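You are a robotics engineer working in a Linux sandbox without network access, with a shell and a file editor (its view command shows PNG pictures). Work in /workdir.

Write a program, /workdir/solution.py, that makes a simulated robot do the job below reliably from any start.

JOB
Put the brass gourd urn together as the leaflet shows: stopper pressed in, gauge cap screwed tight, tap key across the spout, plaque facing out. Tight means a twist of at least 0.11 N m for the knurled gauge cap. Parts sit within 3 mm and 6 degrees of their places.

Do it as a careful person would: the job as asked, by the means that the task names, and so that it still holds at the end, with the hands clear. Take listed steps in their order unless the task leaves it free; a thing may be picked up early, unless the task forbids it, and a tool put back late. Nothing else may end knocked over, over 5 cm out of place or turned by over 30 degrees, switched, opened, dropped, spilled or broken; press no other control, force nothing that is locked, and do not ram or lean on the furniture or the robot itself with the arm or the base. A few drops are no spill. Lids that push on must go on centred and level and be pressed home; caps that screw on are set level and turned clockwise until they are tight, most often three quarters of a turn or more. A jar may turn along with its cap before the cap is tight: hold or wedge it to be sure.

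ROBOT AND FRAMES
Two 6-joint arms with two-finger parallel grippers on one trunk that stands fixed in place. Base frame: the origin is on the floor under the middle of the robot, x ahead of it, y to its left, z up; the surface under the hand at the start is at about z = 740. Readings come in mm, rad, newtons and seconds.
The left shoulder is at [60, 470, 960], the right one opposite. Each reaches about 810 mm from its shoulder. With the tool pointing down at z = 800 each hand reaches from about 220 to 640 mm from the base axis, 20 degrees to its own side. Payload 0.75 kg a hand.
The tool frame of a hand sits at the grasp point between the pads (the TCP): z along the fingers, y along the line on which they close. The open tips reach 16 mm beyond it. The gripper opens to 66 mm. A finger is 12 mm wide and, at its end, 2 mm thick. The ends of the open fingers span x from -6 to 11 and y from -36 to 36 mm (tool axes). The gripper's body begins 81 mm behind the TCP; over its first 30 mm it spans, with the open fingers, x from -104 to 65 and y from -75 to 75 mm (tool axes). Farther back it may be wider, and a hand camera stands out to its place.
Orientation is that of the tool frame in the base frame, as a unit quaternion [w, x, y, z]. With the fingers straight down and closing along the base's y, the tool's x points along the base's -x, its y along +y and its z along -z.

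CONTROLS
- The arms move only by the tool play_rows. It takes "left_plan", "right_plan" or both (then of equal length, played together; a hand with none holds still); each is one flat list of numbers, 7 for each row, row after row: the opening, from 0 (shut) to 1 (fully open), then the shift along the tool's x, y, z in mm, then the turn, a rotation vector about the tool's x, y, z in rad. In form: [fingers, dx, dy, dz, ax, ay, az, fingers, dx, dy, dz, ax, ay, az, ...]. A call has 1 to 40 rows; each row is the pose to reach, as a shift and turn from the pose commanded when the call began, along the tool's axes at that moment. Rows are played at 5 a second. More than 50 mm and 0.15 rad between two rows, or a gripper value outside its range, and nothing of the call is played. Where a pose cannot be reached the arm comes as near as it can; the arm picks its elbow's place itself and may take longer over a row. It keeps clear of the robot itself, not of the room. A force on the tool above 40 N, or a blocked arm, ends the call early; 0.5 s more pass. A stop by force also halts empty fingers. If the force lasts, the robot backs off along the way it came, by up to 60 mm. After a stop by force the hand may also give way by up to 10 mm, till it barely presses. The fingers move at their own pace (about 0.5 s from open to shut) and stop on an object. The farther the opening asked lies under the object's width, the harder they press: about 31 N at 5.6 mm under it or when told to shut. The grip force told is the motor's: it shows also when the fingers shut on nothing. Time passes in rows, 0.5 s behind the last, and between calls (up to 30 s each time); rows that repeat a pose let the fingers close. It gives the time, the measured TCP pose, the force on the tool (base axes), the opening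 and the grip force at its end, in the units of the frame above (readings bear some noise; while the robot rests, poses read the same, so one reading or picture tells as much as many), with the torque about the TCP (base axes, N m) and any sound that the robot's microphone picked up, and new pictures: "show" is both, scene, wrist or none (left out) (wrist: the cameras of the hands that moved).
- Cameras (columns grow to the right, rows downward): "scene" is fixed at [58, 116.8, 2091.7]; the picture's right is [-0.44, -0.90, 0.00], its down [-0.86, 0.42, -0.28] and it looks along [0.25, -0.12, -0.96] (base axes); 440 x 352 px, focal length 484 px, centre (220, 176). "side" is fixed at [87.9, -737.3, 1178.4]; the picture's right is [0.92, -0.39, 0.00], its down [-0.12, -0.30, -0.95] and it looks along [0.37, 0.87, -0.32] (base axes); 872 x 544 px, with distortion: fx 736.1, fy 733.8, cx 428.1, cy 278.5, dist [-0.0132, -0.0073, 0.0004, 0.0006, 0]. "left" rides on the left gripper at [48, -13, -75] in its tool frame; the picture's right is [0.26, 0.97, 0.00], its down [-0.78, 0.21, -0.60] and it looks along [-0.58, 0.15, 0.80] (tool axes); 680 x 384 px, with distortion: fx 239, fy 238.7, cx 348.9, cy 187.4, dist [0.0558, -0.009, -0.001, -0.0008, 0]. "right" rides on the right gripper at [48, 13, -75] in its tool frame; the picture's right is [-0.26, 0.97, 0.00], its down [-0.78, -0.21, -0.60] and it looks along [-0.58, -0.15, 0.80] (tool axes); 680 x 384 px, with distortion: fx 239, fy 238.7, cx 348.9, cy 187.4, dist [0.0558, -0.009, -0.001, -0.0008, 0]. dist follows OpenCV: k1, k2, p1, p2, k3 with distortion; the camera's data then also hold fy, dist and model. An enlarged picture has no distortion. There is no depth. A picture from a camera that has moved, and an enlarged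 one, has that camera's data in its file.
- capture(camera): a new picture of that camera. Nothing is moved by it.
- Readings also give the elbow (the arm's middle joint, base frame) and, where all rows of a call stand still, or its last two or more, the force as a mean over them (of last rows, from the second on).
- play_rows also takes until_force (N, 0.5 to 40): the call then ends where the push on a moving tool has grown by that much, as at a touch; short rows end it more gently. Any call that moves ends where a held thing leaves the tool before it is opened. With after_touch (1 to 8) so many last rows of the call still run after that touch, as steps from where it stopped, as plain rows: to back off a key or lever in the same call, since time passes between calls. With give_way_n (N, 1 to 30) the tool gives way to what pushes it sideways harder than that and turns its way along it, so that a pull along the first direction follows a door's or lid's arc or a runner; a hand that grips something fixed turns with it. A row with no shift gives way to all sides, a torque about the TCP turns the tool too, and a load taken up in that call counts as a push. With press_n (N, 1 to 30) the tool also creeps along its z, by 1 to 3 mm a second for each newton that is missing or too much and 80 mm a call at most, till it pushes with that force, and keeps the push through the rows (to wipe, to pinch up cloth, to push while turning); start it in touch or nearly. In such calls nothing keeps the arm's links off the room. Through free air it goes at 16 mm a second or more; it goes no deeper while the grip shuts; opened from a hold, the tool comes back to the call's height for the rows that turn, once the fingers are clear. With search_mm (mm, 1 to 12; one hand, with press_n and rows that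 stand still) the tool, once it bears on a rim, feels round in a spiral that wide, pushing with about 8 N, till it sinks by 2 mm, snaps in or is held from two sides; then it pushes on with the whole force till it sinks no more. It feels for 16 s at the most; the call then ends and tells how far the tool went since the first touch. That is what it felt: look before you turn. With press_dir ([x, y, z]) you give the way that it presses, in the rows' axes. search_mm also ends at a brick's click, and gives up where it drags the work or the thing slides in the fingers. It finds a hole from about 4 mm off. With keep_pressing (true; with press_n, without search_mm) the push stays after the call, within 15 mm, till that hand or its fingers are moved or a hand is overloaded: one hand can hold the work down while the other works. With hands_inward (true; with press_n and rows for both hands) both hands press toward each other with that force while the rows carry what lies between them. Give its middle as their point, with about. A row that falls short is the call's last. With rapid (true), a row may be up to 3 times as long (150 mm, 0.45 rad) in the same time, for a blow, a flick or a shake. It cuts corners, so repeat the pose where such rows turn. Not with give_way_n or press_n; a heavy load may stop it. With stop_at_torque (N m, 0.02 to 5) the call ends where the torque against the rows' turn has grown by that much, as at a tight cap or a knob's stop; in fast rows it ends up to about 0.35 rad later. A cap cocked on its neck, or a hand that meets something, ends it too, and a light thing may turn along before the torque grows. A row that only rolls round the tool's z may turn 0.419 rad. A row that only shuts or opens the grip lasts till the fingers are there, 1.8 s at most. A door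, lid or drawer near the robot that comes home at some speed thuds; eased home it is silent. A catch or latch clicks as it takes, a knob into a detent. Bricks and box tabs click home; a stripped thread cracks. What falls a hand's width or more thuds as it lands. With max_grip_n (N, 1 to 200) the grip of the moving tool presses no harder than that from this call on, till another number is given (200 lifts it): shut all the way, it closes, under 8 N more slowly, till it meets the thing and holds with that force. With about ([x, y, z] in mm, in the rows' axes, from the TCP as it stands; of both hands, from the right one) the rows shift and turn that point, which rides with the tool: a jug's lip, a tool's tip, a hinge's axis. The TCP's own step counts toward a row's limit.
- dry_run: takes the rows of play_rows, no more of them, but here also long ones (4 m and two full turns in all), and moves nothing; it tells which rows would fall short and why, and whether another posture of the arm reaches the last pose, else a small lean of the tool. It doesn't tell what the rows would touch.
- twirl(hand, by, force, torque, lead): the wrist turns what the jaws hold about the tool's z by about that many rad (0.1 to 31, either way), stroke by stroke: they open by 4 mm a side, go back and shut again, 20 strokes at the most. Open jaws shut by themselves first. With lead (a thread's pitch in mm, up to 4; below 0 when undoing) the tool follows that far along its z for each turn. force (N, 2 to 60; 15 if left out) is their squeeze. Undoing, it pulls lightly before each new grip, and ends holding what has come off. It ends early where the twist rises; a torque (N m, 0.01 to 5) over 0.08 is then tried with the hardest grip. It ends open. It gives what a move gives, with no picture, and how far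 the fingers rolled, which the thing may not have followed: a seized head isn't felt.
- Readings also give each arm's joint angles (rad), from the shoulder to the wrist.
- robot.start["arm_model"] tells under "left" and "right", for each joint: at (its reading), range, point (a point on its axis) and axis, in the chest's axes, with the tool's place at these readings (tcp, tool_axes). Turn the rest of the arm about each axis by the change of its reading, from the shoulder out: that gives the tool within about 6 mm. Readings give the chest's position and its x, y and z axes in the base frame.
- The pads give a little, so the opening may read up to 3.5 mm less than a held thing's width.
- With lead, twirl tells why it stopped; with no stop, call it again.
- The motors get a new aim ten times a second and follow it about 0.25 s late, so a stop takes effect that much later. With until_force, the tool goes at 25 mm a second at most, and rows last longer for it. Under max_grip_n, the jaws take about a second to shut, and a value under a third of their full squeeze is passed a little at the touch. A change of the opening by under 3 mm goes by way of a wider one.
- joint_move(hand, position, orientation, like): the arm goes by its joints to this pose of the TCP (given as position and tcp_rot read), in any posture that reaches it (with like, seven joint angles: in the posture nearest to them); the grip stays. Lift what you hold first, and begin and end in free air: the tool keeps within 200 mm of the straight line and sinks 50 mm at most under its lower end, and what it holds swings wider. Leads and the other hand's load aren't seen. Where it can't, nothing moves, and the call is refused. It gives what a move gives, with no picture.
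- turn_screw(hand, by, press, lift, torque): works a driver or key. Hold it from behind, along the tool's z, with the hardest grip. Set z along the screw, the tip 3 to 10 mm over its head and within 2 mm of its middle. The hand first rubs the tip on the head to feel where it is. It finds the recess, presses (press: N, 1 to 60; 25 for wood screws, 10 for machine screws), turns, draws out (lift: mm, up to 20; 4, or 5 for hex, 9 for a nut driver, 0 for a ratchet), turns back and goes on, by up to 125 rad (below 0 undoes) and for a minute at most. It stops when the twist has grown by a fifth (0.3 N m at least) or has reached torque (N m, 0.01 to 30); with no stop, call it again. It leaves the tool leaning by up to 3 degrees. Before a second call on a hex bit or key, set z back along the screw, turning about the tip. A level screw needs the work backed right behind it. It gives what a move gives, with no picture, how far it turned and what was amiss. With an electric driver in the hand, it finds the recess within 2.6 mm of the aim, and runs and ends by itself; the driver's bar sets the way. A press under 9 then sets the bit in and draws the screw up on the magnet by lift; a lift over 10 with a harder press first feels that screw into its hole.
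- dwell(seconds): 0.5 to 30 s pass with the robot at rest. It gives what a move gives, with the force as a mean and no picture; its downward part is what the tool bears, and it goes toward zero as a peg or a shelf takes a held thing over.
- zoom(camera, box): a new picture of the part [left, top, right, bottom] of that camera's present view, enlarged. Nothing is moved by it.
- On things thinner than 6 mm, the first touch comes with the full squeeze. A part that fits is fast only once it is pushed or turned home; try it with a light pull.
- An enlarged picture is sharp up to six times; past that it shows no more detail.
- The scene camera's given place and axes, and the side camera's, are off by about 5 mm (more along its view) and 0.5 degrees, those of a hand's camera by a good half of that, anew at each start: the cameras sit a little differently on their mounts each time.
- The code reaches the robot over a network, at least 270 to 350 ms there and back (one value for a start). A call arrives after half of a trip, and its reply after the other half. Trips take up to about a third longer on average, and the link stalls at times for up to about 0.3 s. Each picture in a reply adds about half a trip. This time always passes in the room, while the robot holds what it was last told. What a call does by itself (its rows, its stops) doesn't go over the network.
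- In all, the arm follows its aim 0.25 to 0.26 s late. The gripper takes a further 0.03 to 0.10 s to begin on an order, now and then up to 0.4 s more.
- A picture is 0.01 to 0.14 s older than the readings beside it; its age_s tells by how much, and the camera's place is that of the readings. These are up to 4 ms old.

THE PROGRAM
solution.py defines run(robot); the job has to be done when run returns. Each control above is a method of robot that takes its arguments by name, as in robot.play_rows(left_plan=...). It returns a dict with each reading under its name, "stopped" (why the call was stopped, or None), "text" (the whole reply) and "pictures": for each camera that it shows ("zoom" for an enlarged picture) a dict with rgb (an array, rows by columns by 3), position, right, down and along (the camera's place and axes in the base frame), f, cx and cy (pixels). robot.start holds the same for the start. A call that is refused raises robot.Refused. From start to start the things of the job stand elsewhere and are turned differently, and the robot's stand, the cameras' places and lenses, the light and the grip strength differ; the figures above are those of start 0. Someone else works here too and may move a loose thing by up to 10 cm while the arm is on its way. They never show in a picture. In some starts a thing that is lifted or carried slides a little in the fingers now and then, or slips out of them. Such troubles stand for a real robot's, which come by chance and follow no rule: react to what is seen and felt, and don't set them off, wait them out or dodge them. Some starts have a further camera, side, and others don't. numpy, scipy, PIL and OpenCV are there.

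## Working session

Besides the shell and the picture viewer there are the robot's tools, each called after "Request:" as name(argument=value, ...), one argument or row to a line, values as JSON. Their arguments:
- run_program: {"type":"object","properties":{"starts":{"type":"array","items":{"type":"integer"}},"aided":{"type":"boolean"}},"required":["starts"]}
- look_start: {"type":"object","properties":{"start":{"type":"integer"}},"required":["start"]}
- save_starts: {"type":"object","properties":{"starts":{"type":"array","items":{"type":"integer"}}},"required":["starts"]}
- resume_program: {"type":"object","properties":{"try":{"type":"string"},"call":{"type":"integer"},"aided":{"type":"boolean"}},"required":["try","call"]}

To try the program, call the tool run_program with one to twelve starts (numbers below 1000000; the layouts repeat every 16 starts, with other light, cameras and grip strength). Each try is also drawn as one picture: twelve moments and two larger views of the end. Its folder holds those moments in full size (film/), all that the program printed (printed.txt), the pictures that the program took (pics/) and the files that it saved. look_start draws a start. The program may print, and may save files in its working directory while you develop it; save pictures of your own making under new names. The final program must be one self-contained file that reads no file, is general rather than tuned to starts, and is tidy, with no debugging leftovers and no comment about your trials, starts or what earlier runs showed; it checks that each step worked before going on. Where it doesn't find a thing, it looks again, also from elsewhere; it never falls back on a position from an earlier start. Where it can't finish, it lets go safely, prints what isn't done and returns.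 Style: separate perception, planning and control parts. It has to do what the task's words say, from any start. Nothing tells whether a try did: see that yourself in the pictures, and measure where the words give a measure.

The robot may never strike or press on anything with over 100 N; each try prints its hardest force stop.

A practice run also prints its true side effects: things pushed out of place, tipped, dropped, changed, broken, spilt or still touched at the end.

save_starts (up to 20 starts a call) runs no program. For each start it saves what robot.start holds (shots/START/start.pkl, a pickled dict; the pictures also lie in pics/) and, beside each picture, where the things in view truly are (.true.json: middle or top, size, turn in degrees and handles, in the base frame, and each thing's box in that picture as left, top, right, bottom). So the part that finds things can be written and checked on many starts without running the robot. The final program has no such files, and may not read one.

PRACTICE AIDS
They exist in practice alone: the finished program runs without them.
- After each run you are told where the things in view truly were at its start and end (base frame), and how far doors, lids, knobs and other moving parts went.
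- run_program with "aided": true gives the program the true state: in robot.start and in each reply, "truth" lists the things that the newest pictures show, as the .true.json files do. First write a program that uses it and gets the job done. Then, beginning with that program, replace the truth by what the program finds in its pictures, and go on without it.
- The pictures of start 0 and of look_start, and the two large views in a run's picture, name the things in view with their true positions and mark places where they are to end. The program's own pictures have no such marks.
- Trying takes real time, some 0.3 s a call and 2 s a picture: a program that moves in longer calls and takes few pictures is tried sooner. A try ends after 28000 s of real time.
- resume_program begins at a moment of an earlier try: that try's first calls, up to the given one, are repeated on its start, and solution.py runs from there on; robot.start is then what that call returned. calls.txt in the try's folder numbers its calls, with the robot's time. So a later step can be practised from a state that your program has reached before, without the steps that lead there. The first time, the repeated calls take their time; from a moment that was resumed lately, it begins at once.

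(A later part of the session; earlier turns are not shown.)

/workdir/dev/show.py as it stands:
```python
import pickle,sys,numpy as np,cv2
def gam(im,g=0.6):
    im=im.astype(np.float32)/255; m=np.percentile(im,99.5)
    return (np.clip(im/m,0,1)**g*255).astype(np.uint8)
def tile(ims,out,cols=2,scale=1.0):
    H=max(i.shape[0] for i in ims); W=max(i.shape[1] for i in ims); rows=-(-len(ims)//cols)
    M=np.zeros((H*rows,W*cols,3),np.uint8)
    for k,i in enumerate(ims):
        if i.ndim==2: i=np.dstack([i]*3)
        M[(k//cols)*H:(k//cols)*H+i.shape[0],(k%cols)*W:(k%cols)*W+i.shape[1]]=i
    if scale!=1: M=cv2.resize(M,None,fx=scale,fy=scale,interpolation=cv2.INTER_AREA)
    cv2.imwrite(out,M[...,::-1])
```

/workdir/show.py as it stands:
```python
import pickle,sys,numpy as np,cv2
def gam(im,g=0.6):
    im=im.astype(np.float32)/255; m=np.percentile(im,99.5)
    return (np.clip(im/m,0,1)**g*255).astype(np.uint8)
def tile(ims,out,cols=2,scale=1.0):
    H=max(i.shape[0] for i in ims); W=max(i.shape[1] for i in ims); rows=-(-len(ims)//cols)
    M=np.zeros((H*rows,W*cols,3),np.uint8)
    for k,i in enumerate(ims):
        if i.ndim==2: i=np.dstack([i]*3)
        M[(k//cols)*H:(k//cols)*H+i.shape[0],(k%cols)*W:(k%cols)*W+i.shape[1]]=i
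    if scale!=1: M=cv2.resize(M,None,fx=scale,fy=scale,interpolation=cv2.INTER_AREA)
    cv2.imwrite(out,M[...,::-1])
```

View /tmp/m.png

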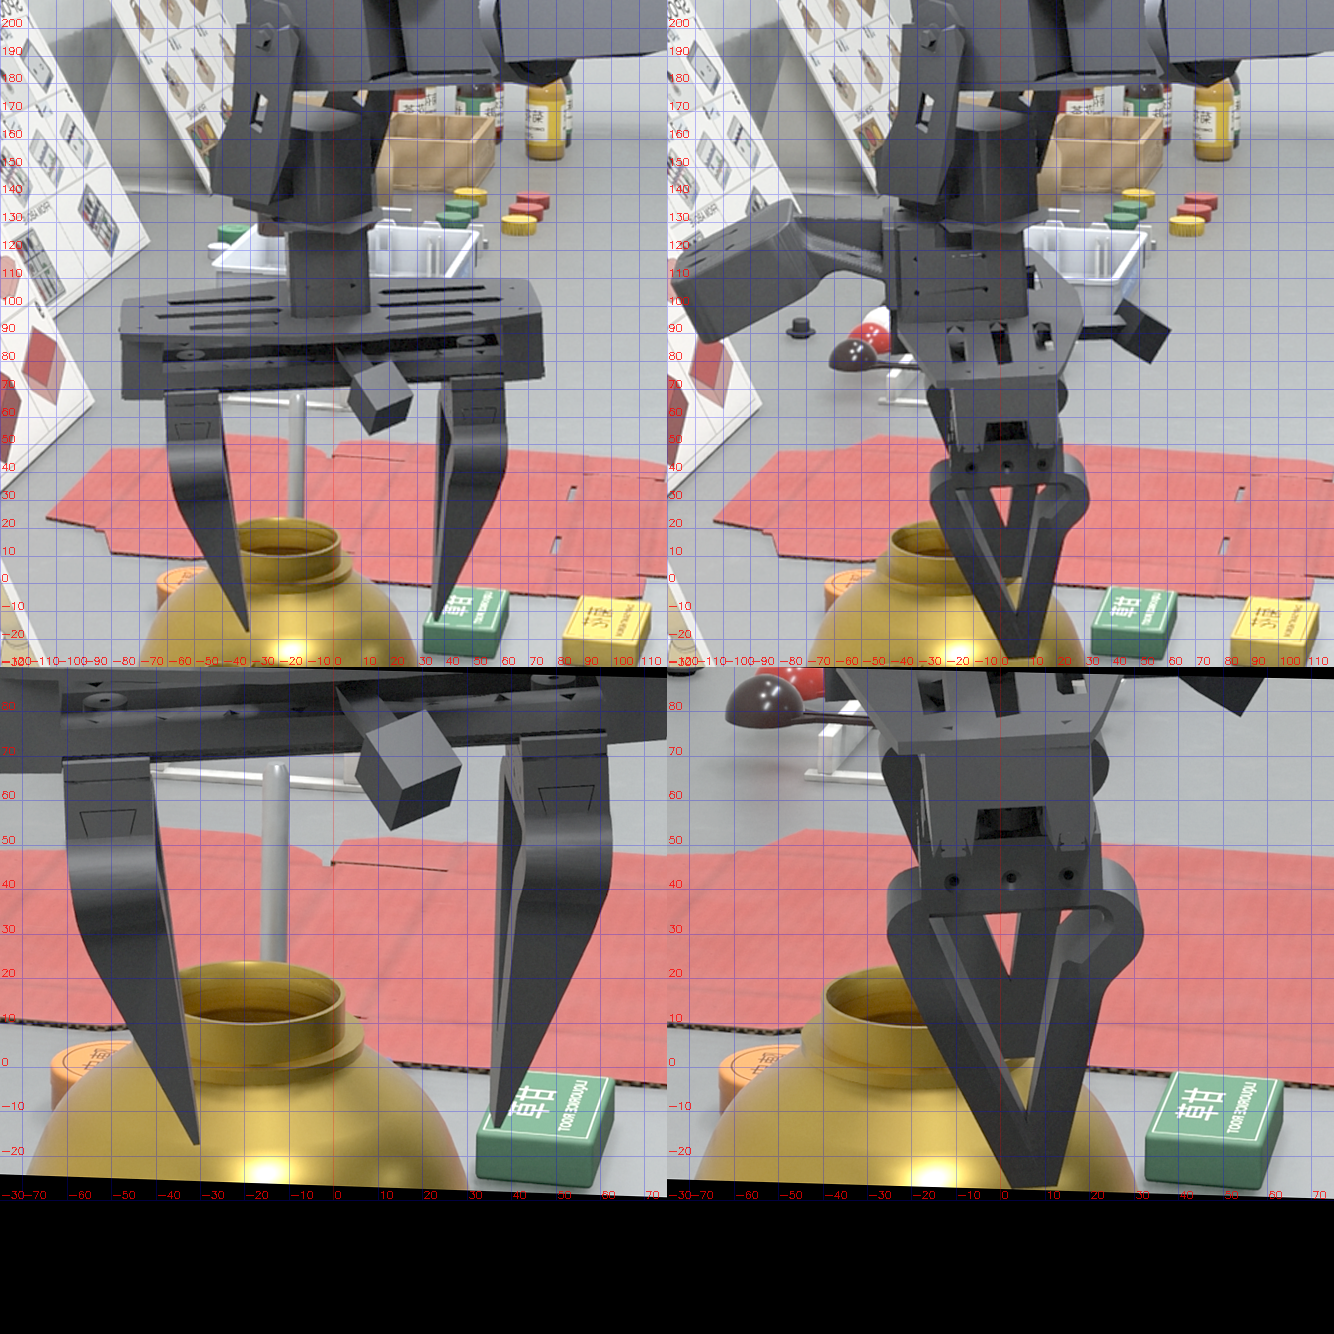

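View /tmp/m2.png

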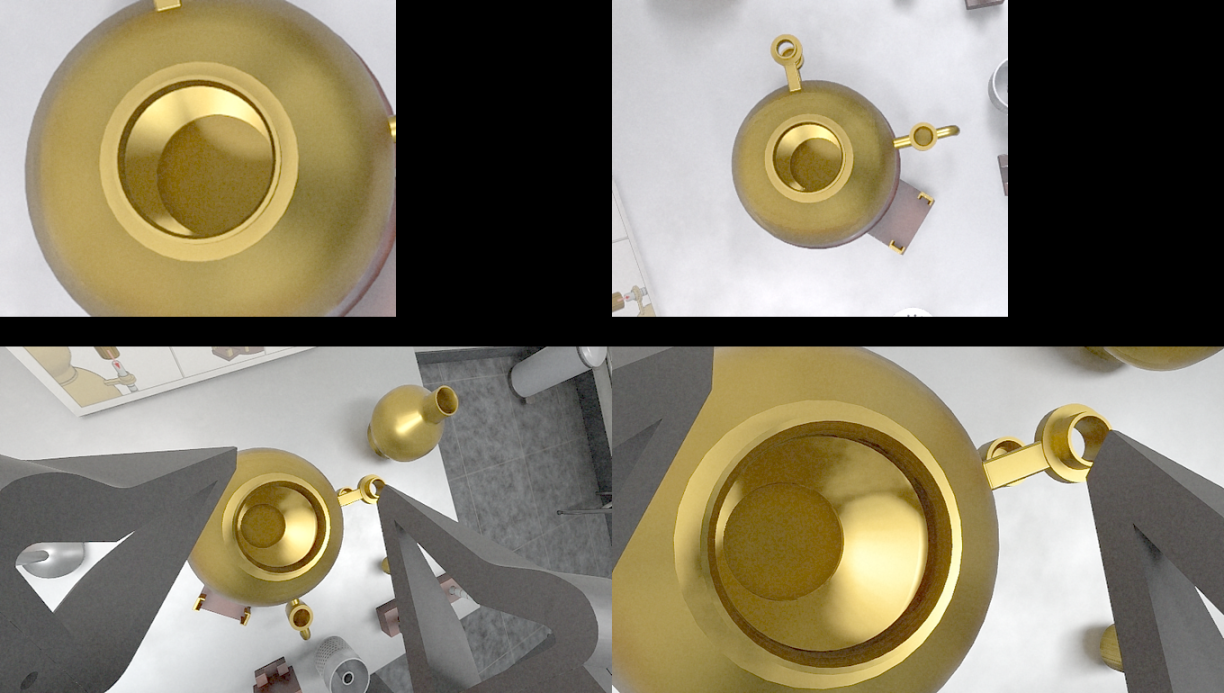

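```bash
cd /workdir && ls -la . dev src runs && cat src/a_geometry.py
```

```text
.:
total 52
drwxr-xr-x  8 agent agent 4096 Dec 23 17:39 .
drwxr-xr-x 22 root  root  4096 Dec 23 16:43 ..
drwxr-xr-x  3 agent agent 4096 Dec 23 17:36 dev
-rw-r--r--  1 agent agent  530 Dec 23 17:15 mont.py
drwxr-xr-x  2 agent agent 4096 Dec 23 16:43 pics
drwxr-xr-x 13 agent agent 4096 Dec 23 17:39 runs
drwxr-xr-x 34 agent agent 4096 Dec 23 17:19 shots
-rw-r--r--  1 agent agent  609 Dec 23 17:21 show.py
-rw-r--r--  1 agent agent 1445 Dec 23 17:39 solution.py
drwxr-xr-x  2 agent agent 4096 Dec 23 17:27 src
drwxr-xr-x  3 agent agent 4096 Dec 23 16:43 start0
-rw-r--r--  1 agent agent 1106 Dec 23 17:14 summ.py

dev:
total 84
drwxr-xr-x 3 agent agent 4096 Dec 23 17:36 .
drwxr-xr-x 8 agent agent 4096 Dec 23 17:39 ..
drwxr-xr-x 2 agent agent 4096 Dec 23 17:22 __pycache__
-rw-r--r-- 1 agent agent  680 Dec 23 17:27 f2.py
-rw-r--r-- 1 agent agent 1005 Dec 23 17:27 f3.py
-rw-r--r-- 1 agent agent 1963 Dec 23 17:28 f4.py
-rw-r--r-- 1 agent agent 1344 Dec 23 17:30 f5.py
-rw-r--r-- 1 agent agent 3084 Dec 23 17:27 fit_urn.py
-rw-r--r-- 1 agent agent 2769 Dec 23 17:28 fit_urn2.py
-rw-r--r-- 1 agent agent 4249 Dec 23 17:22 kin0.py
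-rw-r--r-- 1 agent agent 6107 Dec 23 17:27 mfit.py
-rw-r--r-- 1 agent agent  784 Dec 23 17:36 plot.py
-rw-r--r-- 1 agent agent 1042 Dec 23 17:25 rect.py
-rw-r--r-- 1 agent agent  609 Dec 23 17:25 show.py
-rw-r--r-- 1 agent agent 1946 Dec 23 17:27 urn1.pkl
-rw-r--r-- 1 agent agent 6193 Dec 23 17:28 urn2.pkl
-rw-r--r-- 1 agent agent 4430 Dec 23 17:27 urnposes.pkl

runs:
total 52
drwxr-xr-x 13 agent agent 4096 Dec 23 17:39 .
drwxr-xr-x  8 agent agent 4096 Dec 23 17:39 ..
drwxr-xr-x  4 agent agent 4096 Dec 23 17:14 002_start0
drwxr-xr-x  4 agent agent 4096 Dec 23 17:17 003_start0
drwxr-xr-x  4 agent agent 4096 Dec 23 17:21 005_start14
drwxr-xr-x  4 agent agent 4096 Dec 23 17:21 005_start3
drwxr-xr-x  4 agent agent 4096 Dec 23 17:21 005_start5
drwxr-xr-x  4 agent agent 4096 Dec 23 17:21 005_start6
drwxr-xr-x  4 agent agent 4096 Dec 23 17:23 006_start5
drwxr-xr-x  4 agent agent 4096 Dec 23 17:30 007_start2
drwxr-xr-x  4 agent agent 4096 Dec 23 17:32 008_start2
drwxr-xr-x  4 agent agent 4096 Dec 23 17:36 009_start12
drwxr-xr-x  4 agent agent 4096 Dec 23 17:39 010_start12

src:
total 20
drwxr-xr-x 2 agent agent 4096 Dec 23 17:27 .
drwxr-xr-x 8 agent agent 4096 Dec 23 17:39 ..
-rw-r--r-- 1 agent agent 9775 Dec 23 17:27 a_geometry.py
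"""Assembles the brass gourd urn with two arms, guided by their cameras."""
import itertools

import cv2
import numpy as np
from scipy.spatial import ConvexHull

# ======================================================================
# Geometry: poses are 4 x 4 matrices, lengths mm, angles rad
# ======================================================================

UP = np.array([0.0, 0.0, 1.0])
DEG = np.pi / 180


def unit(v):
    v = np.asarray(v, float)
    return v / np.maximum(np.linalg.norm(v, axis=-1, keepdims=True), 1e-12)


def rot(vector):
    return cv2.Rodrigues(np.asarray(vector, float))[0]


def rot_vector(R):
    w = 0.5 * np.array([R[2, 1] - R[1, 2], R[0, 2] - R[2, 0], R[1, 0] - R[0, 1]])
    sine, cosine = np.linalg.norm(w), 0.5 * (np.trace(R) - 1)
    if cosine < -0.99:
        return cv2.Rodrigues(np.ascontiguousarray(R))[0].ravel()
    return w if sine < 1e-9 else w * np.arctan2(sine, cosine) / sine


def rot_x(a):
    c, s = np.cos(a), np.sin(a)
    return np.array([[1, 0, 0], [0, c, -s], [0, s, c]])


def rot_y(a):
    c, s = np.cos(a), np.sin(a)
    return np.array([[c, 0, s], [0, 1, 0], [-s, 0, c]])


def rot_z(a):
    c, s = np.cos(a), np.sin(a)
    return np.array([[c, -s, 0], [s, c, 0], [0, 0, 1]])


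def pose(R=None, p=(0, 0, 0)):
    T = np.eye(4)
    if R is not None:
        T[:3, :3] = R
    T[:3, 3] = p
    return T


def shift(x, y, z):
    return pose(None, (x, y, z))


def inverse(T):
    return pose(T[:3, :3].T, -T[:3, :3].T @ T[:3, 3])


def apply(T, points):
    return np.asarray(points, float) @ T[:3, :3].T + T[:3, 3]


def from_six(v):
    return pose(rot(v[3:]), v[:3])


def to_six(T):
    return np.concatenate([T[:3, 3], rot_vector(T[:3, :3])])


def wrap(angle, period=2 * np.pi):
    return (angle + period / 2) % period - period / 2


def heading(T):
    return np.arctan2(T[1, 0], T[0, 0])


def lean(T):
    """Angle between a pose's z axis and the vertical."""
    return np.arccos(np.clip(T[2, 2], -1, 1))


def spread(counts):
    """For items with these sample counts: each sample's item and its fraction along it."""
    item = np.repeat(np.arange(len(counts)), counts)
    first = np.repeat(np.cumsum(counts) - counts, counts)
    return item, (np.arange(len(item)) - first + 0.5) / counts[item]


class Lathe:
    """Solid of revolution. The profile (r, z) runs counter-clockwise; `soft` vertices draw
    no crease, `marks` are vertices that carry a printed line."""

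    def __init__(self, profile, frame=None, paint="brass", soft=(), marks=()):
        self.frame = np.eye(4) if frame is None else frame
        self.paint = paint
        self.start = np.array(profile, float)
        self.run = np.roll(self.start, -1, 0) - self.start
        self.length = np.linalg.norm(self.run, axis=1)
        self.normal = np.column_stack([self.run[:, 1], -self.run[:, 0]]) / self.length[:, None]
        before = np.roll(self.normal, 1, 0)
        self.turn = np.arctan2(before[:, 0] * self.normal[:, 1] - before[:, 1] * self.normal[:, 0],
                               np.sum(before * self.normal, 1))
        self.bisector = unit(before + self.normal)
        self.crease = np.abs(self.turn) > 55 * DEG
        self.crease[list(soft)] = False
        self.crease[list(marks)] = True
        low, high = self.start[:, 1].min(), self.start[:, 1].max()
        self.centre = apply(self.frame, (0, 0, (low + high) / 2))
        self.radius = np.hypot(self.start[:, 0], self.start[:, 1] - (low + high) / 2).max()

    def place(self, index, along, azimuth):
        r, z = (self.start[index] + self.run[index] * along[:, None]).T
        return apply(self.frame, np.column_stack([r * np.cos(azimuth), r * np.sin(azimuth), z]))

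    def pick(self, eye, step):
        """Chooses samples on the creases and the outline as seen from `eye`."""
        eye = apply(inverse(self.frame), eye)
        distance, bearing = np.hypot(eye[0], eye[1]), np.arctan2(eye[1], eye[0])
        (r, z), (nr, nz) = self.start.T, self.normal.T
        level = nr * r + nz * (z - eye[2])
        ring, part = spread(np.where(r > 0, np.maximum(2 * np.pi * r / step, 8), 0).astype(int))
        across = distance * np.cos(2 * np.pi * part)
        front, front_before = nr[ring] * across > level[ring], nr[ring - 1] * across > level[ring - 1]
        rim = (front != front_before) & (self.turn[ring] > 0)
        keep = rim | (front & front_before & self.crease[ring])
        grazed = (nr > 1e-3) & (np.abs(level) < nr * distance)
        side, along = spread(np.where(grazed, np.round(self.length / step), 0).astype(int))
        offset = np.arccos(np.clip(level[side] / (nr[side] * distance), -1, 1))
        where = (np.concatenate([ring[keep], side, side]),
                 np.concatenate([np.zeros(keep.sum()), along, along]),
                 bearing + np.concatenate([2 * np.pi * part[keep], offset, -offset]))
        return where, np.concatenate([rim[keep], np.ones(2 * len(side), bool)])

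    def directions(self, index, along, azimuth):
        """Tangents and outward normals of the samples."""
        c, s, on_ring = np.cos(azimuth), np.sin(azimuth), (along == 0)[:, None]
        dr, dz = (self.run[index] / self.length[index, None]).T
        nr, nz = np.where(on_ring, self.bisector[index], self.normal[index]).T
        tangent = np.where(on_ring, np.column_stack([-s, c, 0 * c]), np.column_stack([dr * c, dr * s, dz]))
        return tangent @ self.frame[:3, :3].T, np.column_stack([nr * c, nr * s, nz]) @ self.frame[:3, :3].T

    def first_hit(self, eye, points):
        """Where each ray from the eye (0) through its point (1) first meets the solid."""
        back = inverse(self.frame)
        eye = apply(back, eye)
        ray = apply(back, points) - eye
        (r, z), (nr, nz) = self.start.T, self.normal.T
        level, dz = nr * r + nz * (z - eye[2]), ray[:, 2:]
        a = nr ** 2 * np.sum(ray[:, :2] ** 2, 1)[:, None] - (nz * dz) ** 2
        b = nr ** 2 * (ray[:, :2] @ eye[:2])[:, None] + level * nz * dz
        c = nr ** 2 * (eye[:2] @ eye[:2]) - level ** 2
        square = np.where(np.abs(nr) < 1e-6, 0, b * b - a * c)
        best = np.full(len(ray), np.inf)
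        for sign in (-1, 1):
            t = (-b + sign * np.sqrt(np.abs(square))) / np.where(np.abs(a) < 1e-12, 1e-12, a)
            hit_r = np.hypot(eye[0] + t * ray[:, :1], eye[1] + t * ray[:, 1:2]) - r
            hit_z = eye[2] + t * dz - z
            along = (hit_r * self.run[:, 0] + hit_z * self.run[:, 1]) / self.length ** 2
            good = (square >= 0) & (t > 0) & (along >= 0) & (along <= 1) & (np.abs(hit_r * nr + hit_z * nz) < 0.01)
            best = np.minimum(best, np.where(good, t, np.inf).min(1))
        return best


class Block:
    """Convex solid, the hull of the given corners."""

    def __init__(self, corners, frame=None, paint="brass"):
        self.corners = np.array(corners, float) if frame is None else apply(frame, corners)
        self.paint = paint
        hull = ConvexHull(self.corners)
        self.planes = hull.equations
        edges = [(*np.delete(hull.simplices[f], k), f, g)
                 for f, row in enumerate(hull.neighbors) for k, g in enumerate(row)
                 if f < g and self.planes[f, :3] @ self.planes[g, :3] < 0.9999]
        self.a, self.b, self.f, self.g = np.array(edges).T
        self.length = np.linalg.norm(self.corners[self.a] - self.corners[self.b], axis=1)
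        self.crease = np.sum(self.planes[self.f, :3] * self.planes[self.g, :3], 1) < 0.5
        self.centre = (self.corners.min(0) + self.corners.max(0)) / 2
        self.radius = np.linalg.norm(self.corners - self.centre, axis=1).max()

    def place(self, index, along):
        return self.corners[self.a[index]] * (1 - along[:, None]) + self.corners[self.b[index]] * along[:, None]

    def pick(self, eye, step):
        front = self.planes[:, :3] @ eye + self.planes[:, 3] > 0
        rim = front[self.f] != front[self.g]
        shown = (rim | (front[self.f] & self.crease)) & (self.length > 2)
        index, along = spread(np.where(shown, np.round(self.length / step), 0).astype(int))
        return (index, along), rim[index]

    def directions(self, index, along):
        return (unit(self.corners[self.b[index]] - self.corners[self.a[index]]),
                unit(self.planes[self.f[index], :3] + self.planes[self.g[index], :3]))

    def first_hit(self, eye, points):
        height = self.planes[:, :3] @ eye + self.planes[:, 3]
        rate = (points - eye) @ self.planes[:, :3].T
        t = -height / np.where(np.abs(rate) < 1e-9, 1e-9, rate)
        enter, leave = np.where(rate < -1e-9, t, 0).max(1), np.where(rate >= -1e-9, t, np.inf).min(1)
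        return np.where((enter < leave) & (enter > 0), enter, np.inf)


def box(xs, ys, zs, frame=None, paint="brass", rounded=0.0):
    corners = np.array(list(itertools.product(xs, ys, zs)), float)
    if rounded:
        out = np.sign(corners - corners.mean(0))
        ways = unit([w for w in itertools.product((0, 1), repeat=3) if any(w)])
        corners = np.concatenate([corners + rounded * out * (w - 1) for w in ways])
    return Block(corners, frame, paint)


def first_hits(solids, eye, points):
    """Per ray from the eye through a point: the nearest hit (1 is the point) and the solid's number."""
    ray = points - eye
    way = unit(ray)
    best, which = np.full(len(points), np.inf), np.full(len(points), -1)
    for number, solid in enumerate(solids):
        to_centre = solid.centre - eye
        near = np.flatnonzero(to_centre @ to_centre - (way @ to_centre) ** 2 < solid.radius ** 2)
        if len(near):
            t = solid.first_hit(eye, points[near])
            closer = t < best[near]
            best[near[closer]], which[near[closer]] = t[closer], number
    return best, which
```

```bash
cd /workdir && cat dev/kin0.py && cat dev/mfit.py
```

```text
import numpy as np, pickle
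from scipy.spatial.transform import Rotation as Rot
def rot(v): return Rot.from_rotvec(v).as_matrix()
def logr(R): return Rot.from_matrix(R).as_rotvec()
def pose(R,p):
    T=np.eye(4); T[:3,:3]=R; T[:3,3]=p; return T
def inv(T):
    R=T[:3,:3].T; return pose(R,-R@T[:3,3])
def Rx(a): c,s=np.cos(a),np.sin(a); return np.array([[1,0,0],[0,c,-s],[0,s,c]])
def Ry(a): c,s=np.cos(a),np.sin(a); return np.array([[c,0,s],[0,1,0],[-s,0,c]])
def Rz(a): c,s=np.cos(a),np.sin(a); return np.array([[c,-s,0],[s,c,0],[0,0,1]])
def unit(v): v=np.asarray(v,float); return v/np.linalg.norm(v)
TOOL=np.array([[0,0,1.],[0,1,0],[-1,0,0]])
class Kin:
    def __init__(s,h):
        s.h=h; s.sg=-1 if h=='left' else 1
        s.S=np.array([60,-470.*s.sg,960]); s.L1=np.hypot(300,60); s.a1=np.arctan2(60,300); s.L2=300; s.L3=199.7
        s.lo=np.array([-3.05,-1.81,0.035,-3.05,-1.83,-3.05]); s.hi=np.array([3.05,1.22,3.1,3.05,2.19,3.05])
    def fk(s,q):
        B=Rz(s.sg*q[0]); E=s.S+B@Ry(q[1])@[60,0,300]
        F=B@Ry(q[1]+q[2]-np.pi/2); W=E+F[:,0]*s.L2
        G=F@Rx(s.sg*q[3])@Ry(q[4])@Rx(s.sg*q[5])
        return pose(G@TOOL,W+G[:,0]*s.L3)
    def ik(s,T,near=None):
        G=T[:3,:3]@TOOL.T; W=T[:3,3]-G[:,0]*s.L3-s.S
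        az=np.arctan2(W[1],W[0]); r=np.hypot(W[0],W[1]); d=np.hypot(r,W[2])
        if d>s.L1+s.L2-1: return None
        el=np.arccos((s.L1**2+d*d-s.L2**2)/(2*s.L1*d)); q1=np.arctan2(r,W[2])-el-s.a1
        ex=s.L1*np.sin(q1+s.a1); ez=s.L1*np.cos(q1+s.a1); pit=np.arctan2(ez-W[2],r-ex); q2=pit+np.pi/2-q1
        M=(Rz(az)@Ry(pit)).T@G
        out=[]
        for sg in (1,-1):
            b=sg*np.arccos(np.clip(M[0,0],-1,1)); a=np.arctan2(sg*M[1,0],-sg*M[2,0]); c=np.arctan2(sg*M[0,1],sg*M[0,2])
            q=np.array([s.sg*az,q1,q2,s.sg*a,b,s.sg*c])
            if np.all(q>s.lo) and np.all(q<s.hi): out.append(q)
        if not out: return None
        ref=np.array([0,0,0,0,1,0]) if near is None else near
        return min(out,key=lambda q:np.abs(q-ref)[3:].sum())
def read_pose(r,h):
    q=r[h+'_tcp_rot']; return pose(Rot.from_quat([q[1],q[2],q[3],q[0]]).as_matrix(),r[h+'_position'])
def read_q(r,h): return np.delete(np.array(r[h+'_joint angles']),2)
class Arm:
    def __init__(s,robot,h,log):
        s.robot=robot; s.h=h; s.k=Kin(h); s.cmd=read_pose(robot.start,h); s.q=read_q(robot.start,h); s.open=1; s.log=log; s.r=robot.start
    def rows(s,Ts,opens=None,**kw):
        for i in range(0,len(Ts),40):
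            I=inv(s.cmd); plan=[]
            for k,T in enumerate(Ts[i:i+40]):
                D=I@T; plan+=[s.open if opens is None else opens[i+k],*D[:3,3],*logr(D[:3,:3])]
            r=s.robot.play_rows(**{s.h+'_plan':[float(x) for x in plan]},**kw); s.cmd=Ts[i:i+40][-1]; s.r=r
            s.log.append(('move',s.h,s.cmd.copy(),{k:v for k,v in r.items() if k not in('pictures',)}))
            if r['stopped']: print('STOP',r['stopped']); s.cmd=read_pose(r,s.h); break
        s.q=s.k.ik(s.cmd,s.q)
        return r
    def line(s,T,step=40,hold=1,**kw):
        D=inv(s.cmd)@T; w=logr(D[:3,:3]); n=int(max(np.linalg.norm(D[:3,3])/step,np.linalg.norm(w)/0.12))+1
        return s.rows([s.cmd@pose(rot(w*k/n),D[:3,3]*k/n) for k in range(1,n+1)]+[T]*hold,**kw)
    def joints(s,q,hold=1,**kw):
        n=1
        while True:
            Ts=[s.k.fk(s.q+(q-s.q)*k/n) for k in range(n+1)]
            Ds=[inv(a)@b for a,b in zip(Ts,Ts[1:])]
            if max(max(np.linalg.norm(D[:3,3])/42,np.linalg.norm(logr(D[:3,:3]))/0.13) for D in Ds)<1: break
            n+=1
        r=s.rows(Ts[1:]+[Ts[-1]]*hold,**kw); s.q=q.copy(); return r
    def tool(s,p,tilt,daz=0,roll=0):
        d=np.array(p)-s.k.S; az=np.arctan2(d[1],d[0])+np.radians(daz)
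        return pose(Rz(az)@Ry(np.pi/2-np.radians(tilt))@TOOL@Rz(np.radians(roll)),p)
    def shot(s,tag,box=None,cam=None):
        cam=cam or s.h
        r=s.robot.capture(camera=cam) if box is None else s.robot.zoom(camera=cam,box=[int(b) for b in box])
        p=list(r['pictures'].values())[0]; s.log.append(('pic',cam,tag,p,s.r.get(s.h+'_joint angles'),s.r.get(s.h+'_width'))); return p
def proj(c,P):
    d=np.array(P,float)-c['position']; z=d@c['along']
    return np.array([c['cx']+c['f']*(d@c['right'])/z, c['cy']+c['f']*(d@c['down'])/z]), z
# dev: bundle adjustment of model dimensions
import sys; sys.path.insert(0,'/workdir/src'); sys.path.insert(0,'/workdir/dev')
from a_geometry import *
from show import *
import json
def camT(c): 
    R=np.column_stack([c['right'],c['down'],c['along']]); u,_,vt=np.linalg.svd(R); return pose(u@vt,c['position'])
class V:
    def __init__(s,c):
        s.rgb=c['rgb']; s.f=float(c['f']); s.c=np.array([c['cx'],c['cy']],float)-.5; s.T0=camT(c)
        if 'dist' in c:
            K=np.array([[c['f'],0,s.c[0]],[0,c['fy'],s.c[1]],[0,0,1]]); K2=K.copy(); K2[1,1]=c['f']
            s.rgb=cv2.undistort(s.rgb,K,np.array(c['dist']),None,K2)
        s.h,s.w=s.rgb.shape[:2]
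        lab=cv2.cvtColor(s.rgb.astype(np.float32)/255,cv2.COLOR_RGB2Lab)
        s.im=cv2.GaussianBlur(lab,(0,0),0.8)
    def proj(s,P): return P[:,:2]/P[:,2:]*s.f+s.c
def samples(v,solids,Tcb,step=6,occ=()):
    eye=inverse(Tcb)[:3,3]; out=[]
    for k,so in enumerate(solids):
        z=max(apply(Tcb,so.centre)[2],40); where,rim=so.pick(eye,step*z/v.f)
        P=so.place(*where); t,n=so.directions(*where); Pc=apply(Tcb,P); uv=v.proj(Pc)
        ok=(Pc[:,2]>20)&(uv[:,0]>4)&(uv[:,0]<v.w-5)&(uv[:,1]>4)&(uv[:,1]<v.h-5)
        if ok.any():
            i=np.flatnonzero(ok); hit,_=first_hits(solids,eye,P[i]+0.25*n[i]); ok[i[hit<0.9995]]=False
            for so2,T2 in occ:
                i=np.flatnonzero(ok); B=inverse(T2)@Tcb; hit,_=first_hits(so2,inverse(T2)[:3,3],apply(B,P[i])); ok[i[hit<1]]=False
        if not ok.any(): continue
        d=unit(v.proj(apply(Tcb,P[ok]+0.1*t[ok]))-uv[ok]); nn=np.column_stack([d[:,1],-d[:,0]])
        out.append(dict(k=k,where=[w[ok] for w in where],P=P[ok],uv=uv[ok],n=nn,rim=rim[ok]))
    return out
def cands(v,uv,n,R,K=3):
    s=np.arange(-R-2,R+3,1.0); t=np.column_stack([-n[:,1],n[:,0]]); pr=0
    for o in (-2,-1,0,1,2):
        X=(uv+o*t)[:,None]+s[None,:,None]*n[:,None]; X=X.astype(np.float32)
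        pr=pr+cv2.remap(v.im,X[...,0],X[...,1],cv2.INTER_LINEAR,borderMode=cv2.BORDER_REPLICATE)/5
    g=np.linalg.norm(pr[:,2:]-pr[:,:-2],axis=2)/2; a,b,c=g[:,:-2],g[:,1:-1],g[:,2:]
    pk=np.where((b>a)&(b>=c),b,0); off=s[2:-2]+0.5*(a-c)/np.minimum(a-2*b+c,-1e-6)
    i=np.argsort(-pk,1)[:,:K]; return np.take_along_axis(off,i,1),np.take_along_axis(pk,i,1)
def assign(off,st,res,sig):
    w=np.clip((st-0.35)/2.0,0,1)**0.7*(st/np.maximum(st.max(1,keepdims=True),1e-6))**0.3*np.exp(-0.5*((off-res[:,None])/sig)**2)
    j=w.argmax(1); r=np.arange(len(j)); return off[r,j]-res,w[r,j]
def coarse(v,S,R):
    uv=np.concatenate([s['uv'] for s in S]); n=np.concatenate([s['n'] for s in S])
    sc=max(1,R/20); im=cv2.GaussianBlur(v.im,(0,0),0.7*sc)
    gx=cv2.Sobel(im,-1,1,0)/8*sc; gy=cv2.Sobel(im,-1,0,1)/8*sc
    o=np.arange(-R,R+1,sc); O=np.stack(np.meshgrid(o,o),-1).reshape(-1,2)
    X=(uv[:,None]+O[None]).astype(np.float32); ax=cv2.remap(gx,X[...,0],X[...,1],1); ay=cv2.remap(gy,X[...,0],X[...,1],1)
    gn=((ax*n[:,0,None,None]+ay*n[:,1,None,None])**2).sum(2); gg=(ax**2+ay**2).sum(2)
    sco=((gn/(gg+1e-6))**3*gg/(gg+2.0)).mean(0); return O[sco.argmax()]
def overlay(v,S,col=(255,0,0),im=None,z=1):
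    im=cv2.resize(gam(v.rgb),None,fx=z,fy=z,interpolation=cv2.INTER_CUBIC) if im is None else im
    for s in S:
        for p in s['uv']: cv2.circle(im,tuple(np.round(((p+.5)*z-.5)*16).astype(int)),12,col,-1,cv2.LINE_AA,4)
    return im
def bundle(build,par,free,obs,sched,sdp=None,occ=lambda o:(),verbose=True):
    """obs: dicts with v (V), g (group id -> shared pose Tcb in G), prior: G0"""
    names=list(free); G={}
    for o in obs: G.setdefault(o['g'],o)
    gi={g:i for i,g in enumerate(G)}; p0=dict(par)
    for (R,sig,fitp) in sched:
        sol=build(par); pert=[build({**par,n:par[n]+0.02}) for n in names] if fitp else []
        N=len(pert)+6*len(G); rows=[]
        for o in obs:
            v=o['v']; T=G[o['g']]['T']; S=samples(v,sol,T,occ=occ(o)); o['S']=S
            if not S: continue
            uv=np.concatenate([s['uv'] for s in S]); n=np.concatenate([s['n'] for s in S]); P=np.concatenate([s['P'] for s in S]); Pc=apply(T,P)
            off,st=cands(v,uv,n,R)
            g=np.column_stack([n,-np.sum(n*Pc[:,:2],1)/Pc[:,2]])*v.f/Pc[:,2:]; gb=g@T[:3,:3]
            J=np.zeros((len(P),N)); k=len(pert)+6*gi[o['g']]; J[:,k:k+3]=gb; J[:,k+3:k+6]=np.cross(P,gb)
            for j,ps in enumerate(pert):
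                Q=np.concatenate([ps[s['k']].place(*s['where']) if isinstance(ps[s['k']],Lathe) else ps[s['k']].corners[sol[s['k']].a[s['where'][0]]]*(1-s['where'][1][:,None])+ps[s['k']].corners[sol[s['k']].b[s['where'][0]]]*s['where'][1][:,None] for s in S])
                J[:,j]=np.sum((Q-P)/0.02*gb,1)
            rows.append((J,off,st,o))
        H0=np.zeros((N,N)); b0=np.zeros(N)
        for j in range(len(pert)):
            w=1/(sdp or {}).get(names[j],2.0)**2; H0[j,j]=w; b0[j]=w*(p0[names[j]]-par[names[j]])
        for g,o in G.items():
            k=len(pert)+6*gi[g]; sd=np.array(o['sd']); e=to_six(inverse(o['T'])@o['T0']); H0[k:k+6,k:k+6]+=np.diag(1/sd**2); b0[k:k+6]+=e/sd**2
        x=np.zeros(N)
        for sg in np.geomspace(max(R/2,sig),sig,6):
            H=H0.copy(); b=b0.copy()
            for J,off,st,o in rows:
                r,w=assign(off,st,J@x,sg); o['w']=w; o['r']=r; w=w/max(sg,1.5)**2; H+=J.T@(J*w[:,None]); b+=J.T@(w*(r+J@x))
            x=np.linalg.solve(H,b)
        for j in range(len(pert)): par[names[j]]+=x[j]
        for g,o in G.items(): k=len(pert)+6*gi[g]; o['T']=o['T']@from_six(x[k:k+6])
    C=np.linalg.inv(H)
    for g,o in G.items(): k=len(pert)+6*gi[g]; o['C']=C[k:k+6,k:k+6]
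    if verbose:
        if pert: print(', '.join(f"{n}={par[n]:.2f}"+(f"(±{C[j,j]**.5:.1f})" if C[j,j]>0.02 else '') for j,n in enumerate(names)))
        print('support',[round(float(np.mean(o['w']>0.3)),2) if 'w' in o else None for o in obs])
    return par
def align(o,sol,R=60,occ=()):
    v=o['v']; S=samples(v,sol,o['T'],occ=occ,step=8)
    if not S: return
    d=coarse(v,S,R); uv=np.concatenate([s['uv'] for s in S]).mean(0)
    a=unit([*(uv-v.c),v.f]); b=unit([*(uv+d-v.c),v.f]); o['T']=pose(rot(np.cross(a,b)))@o['T']
```

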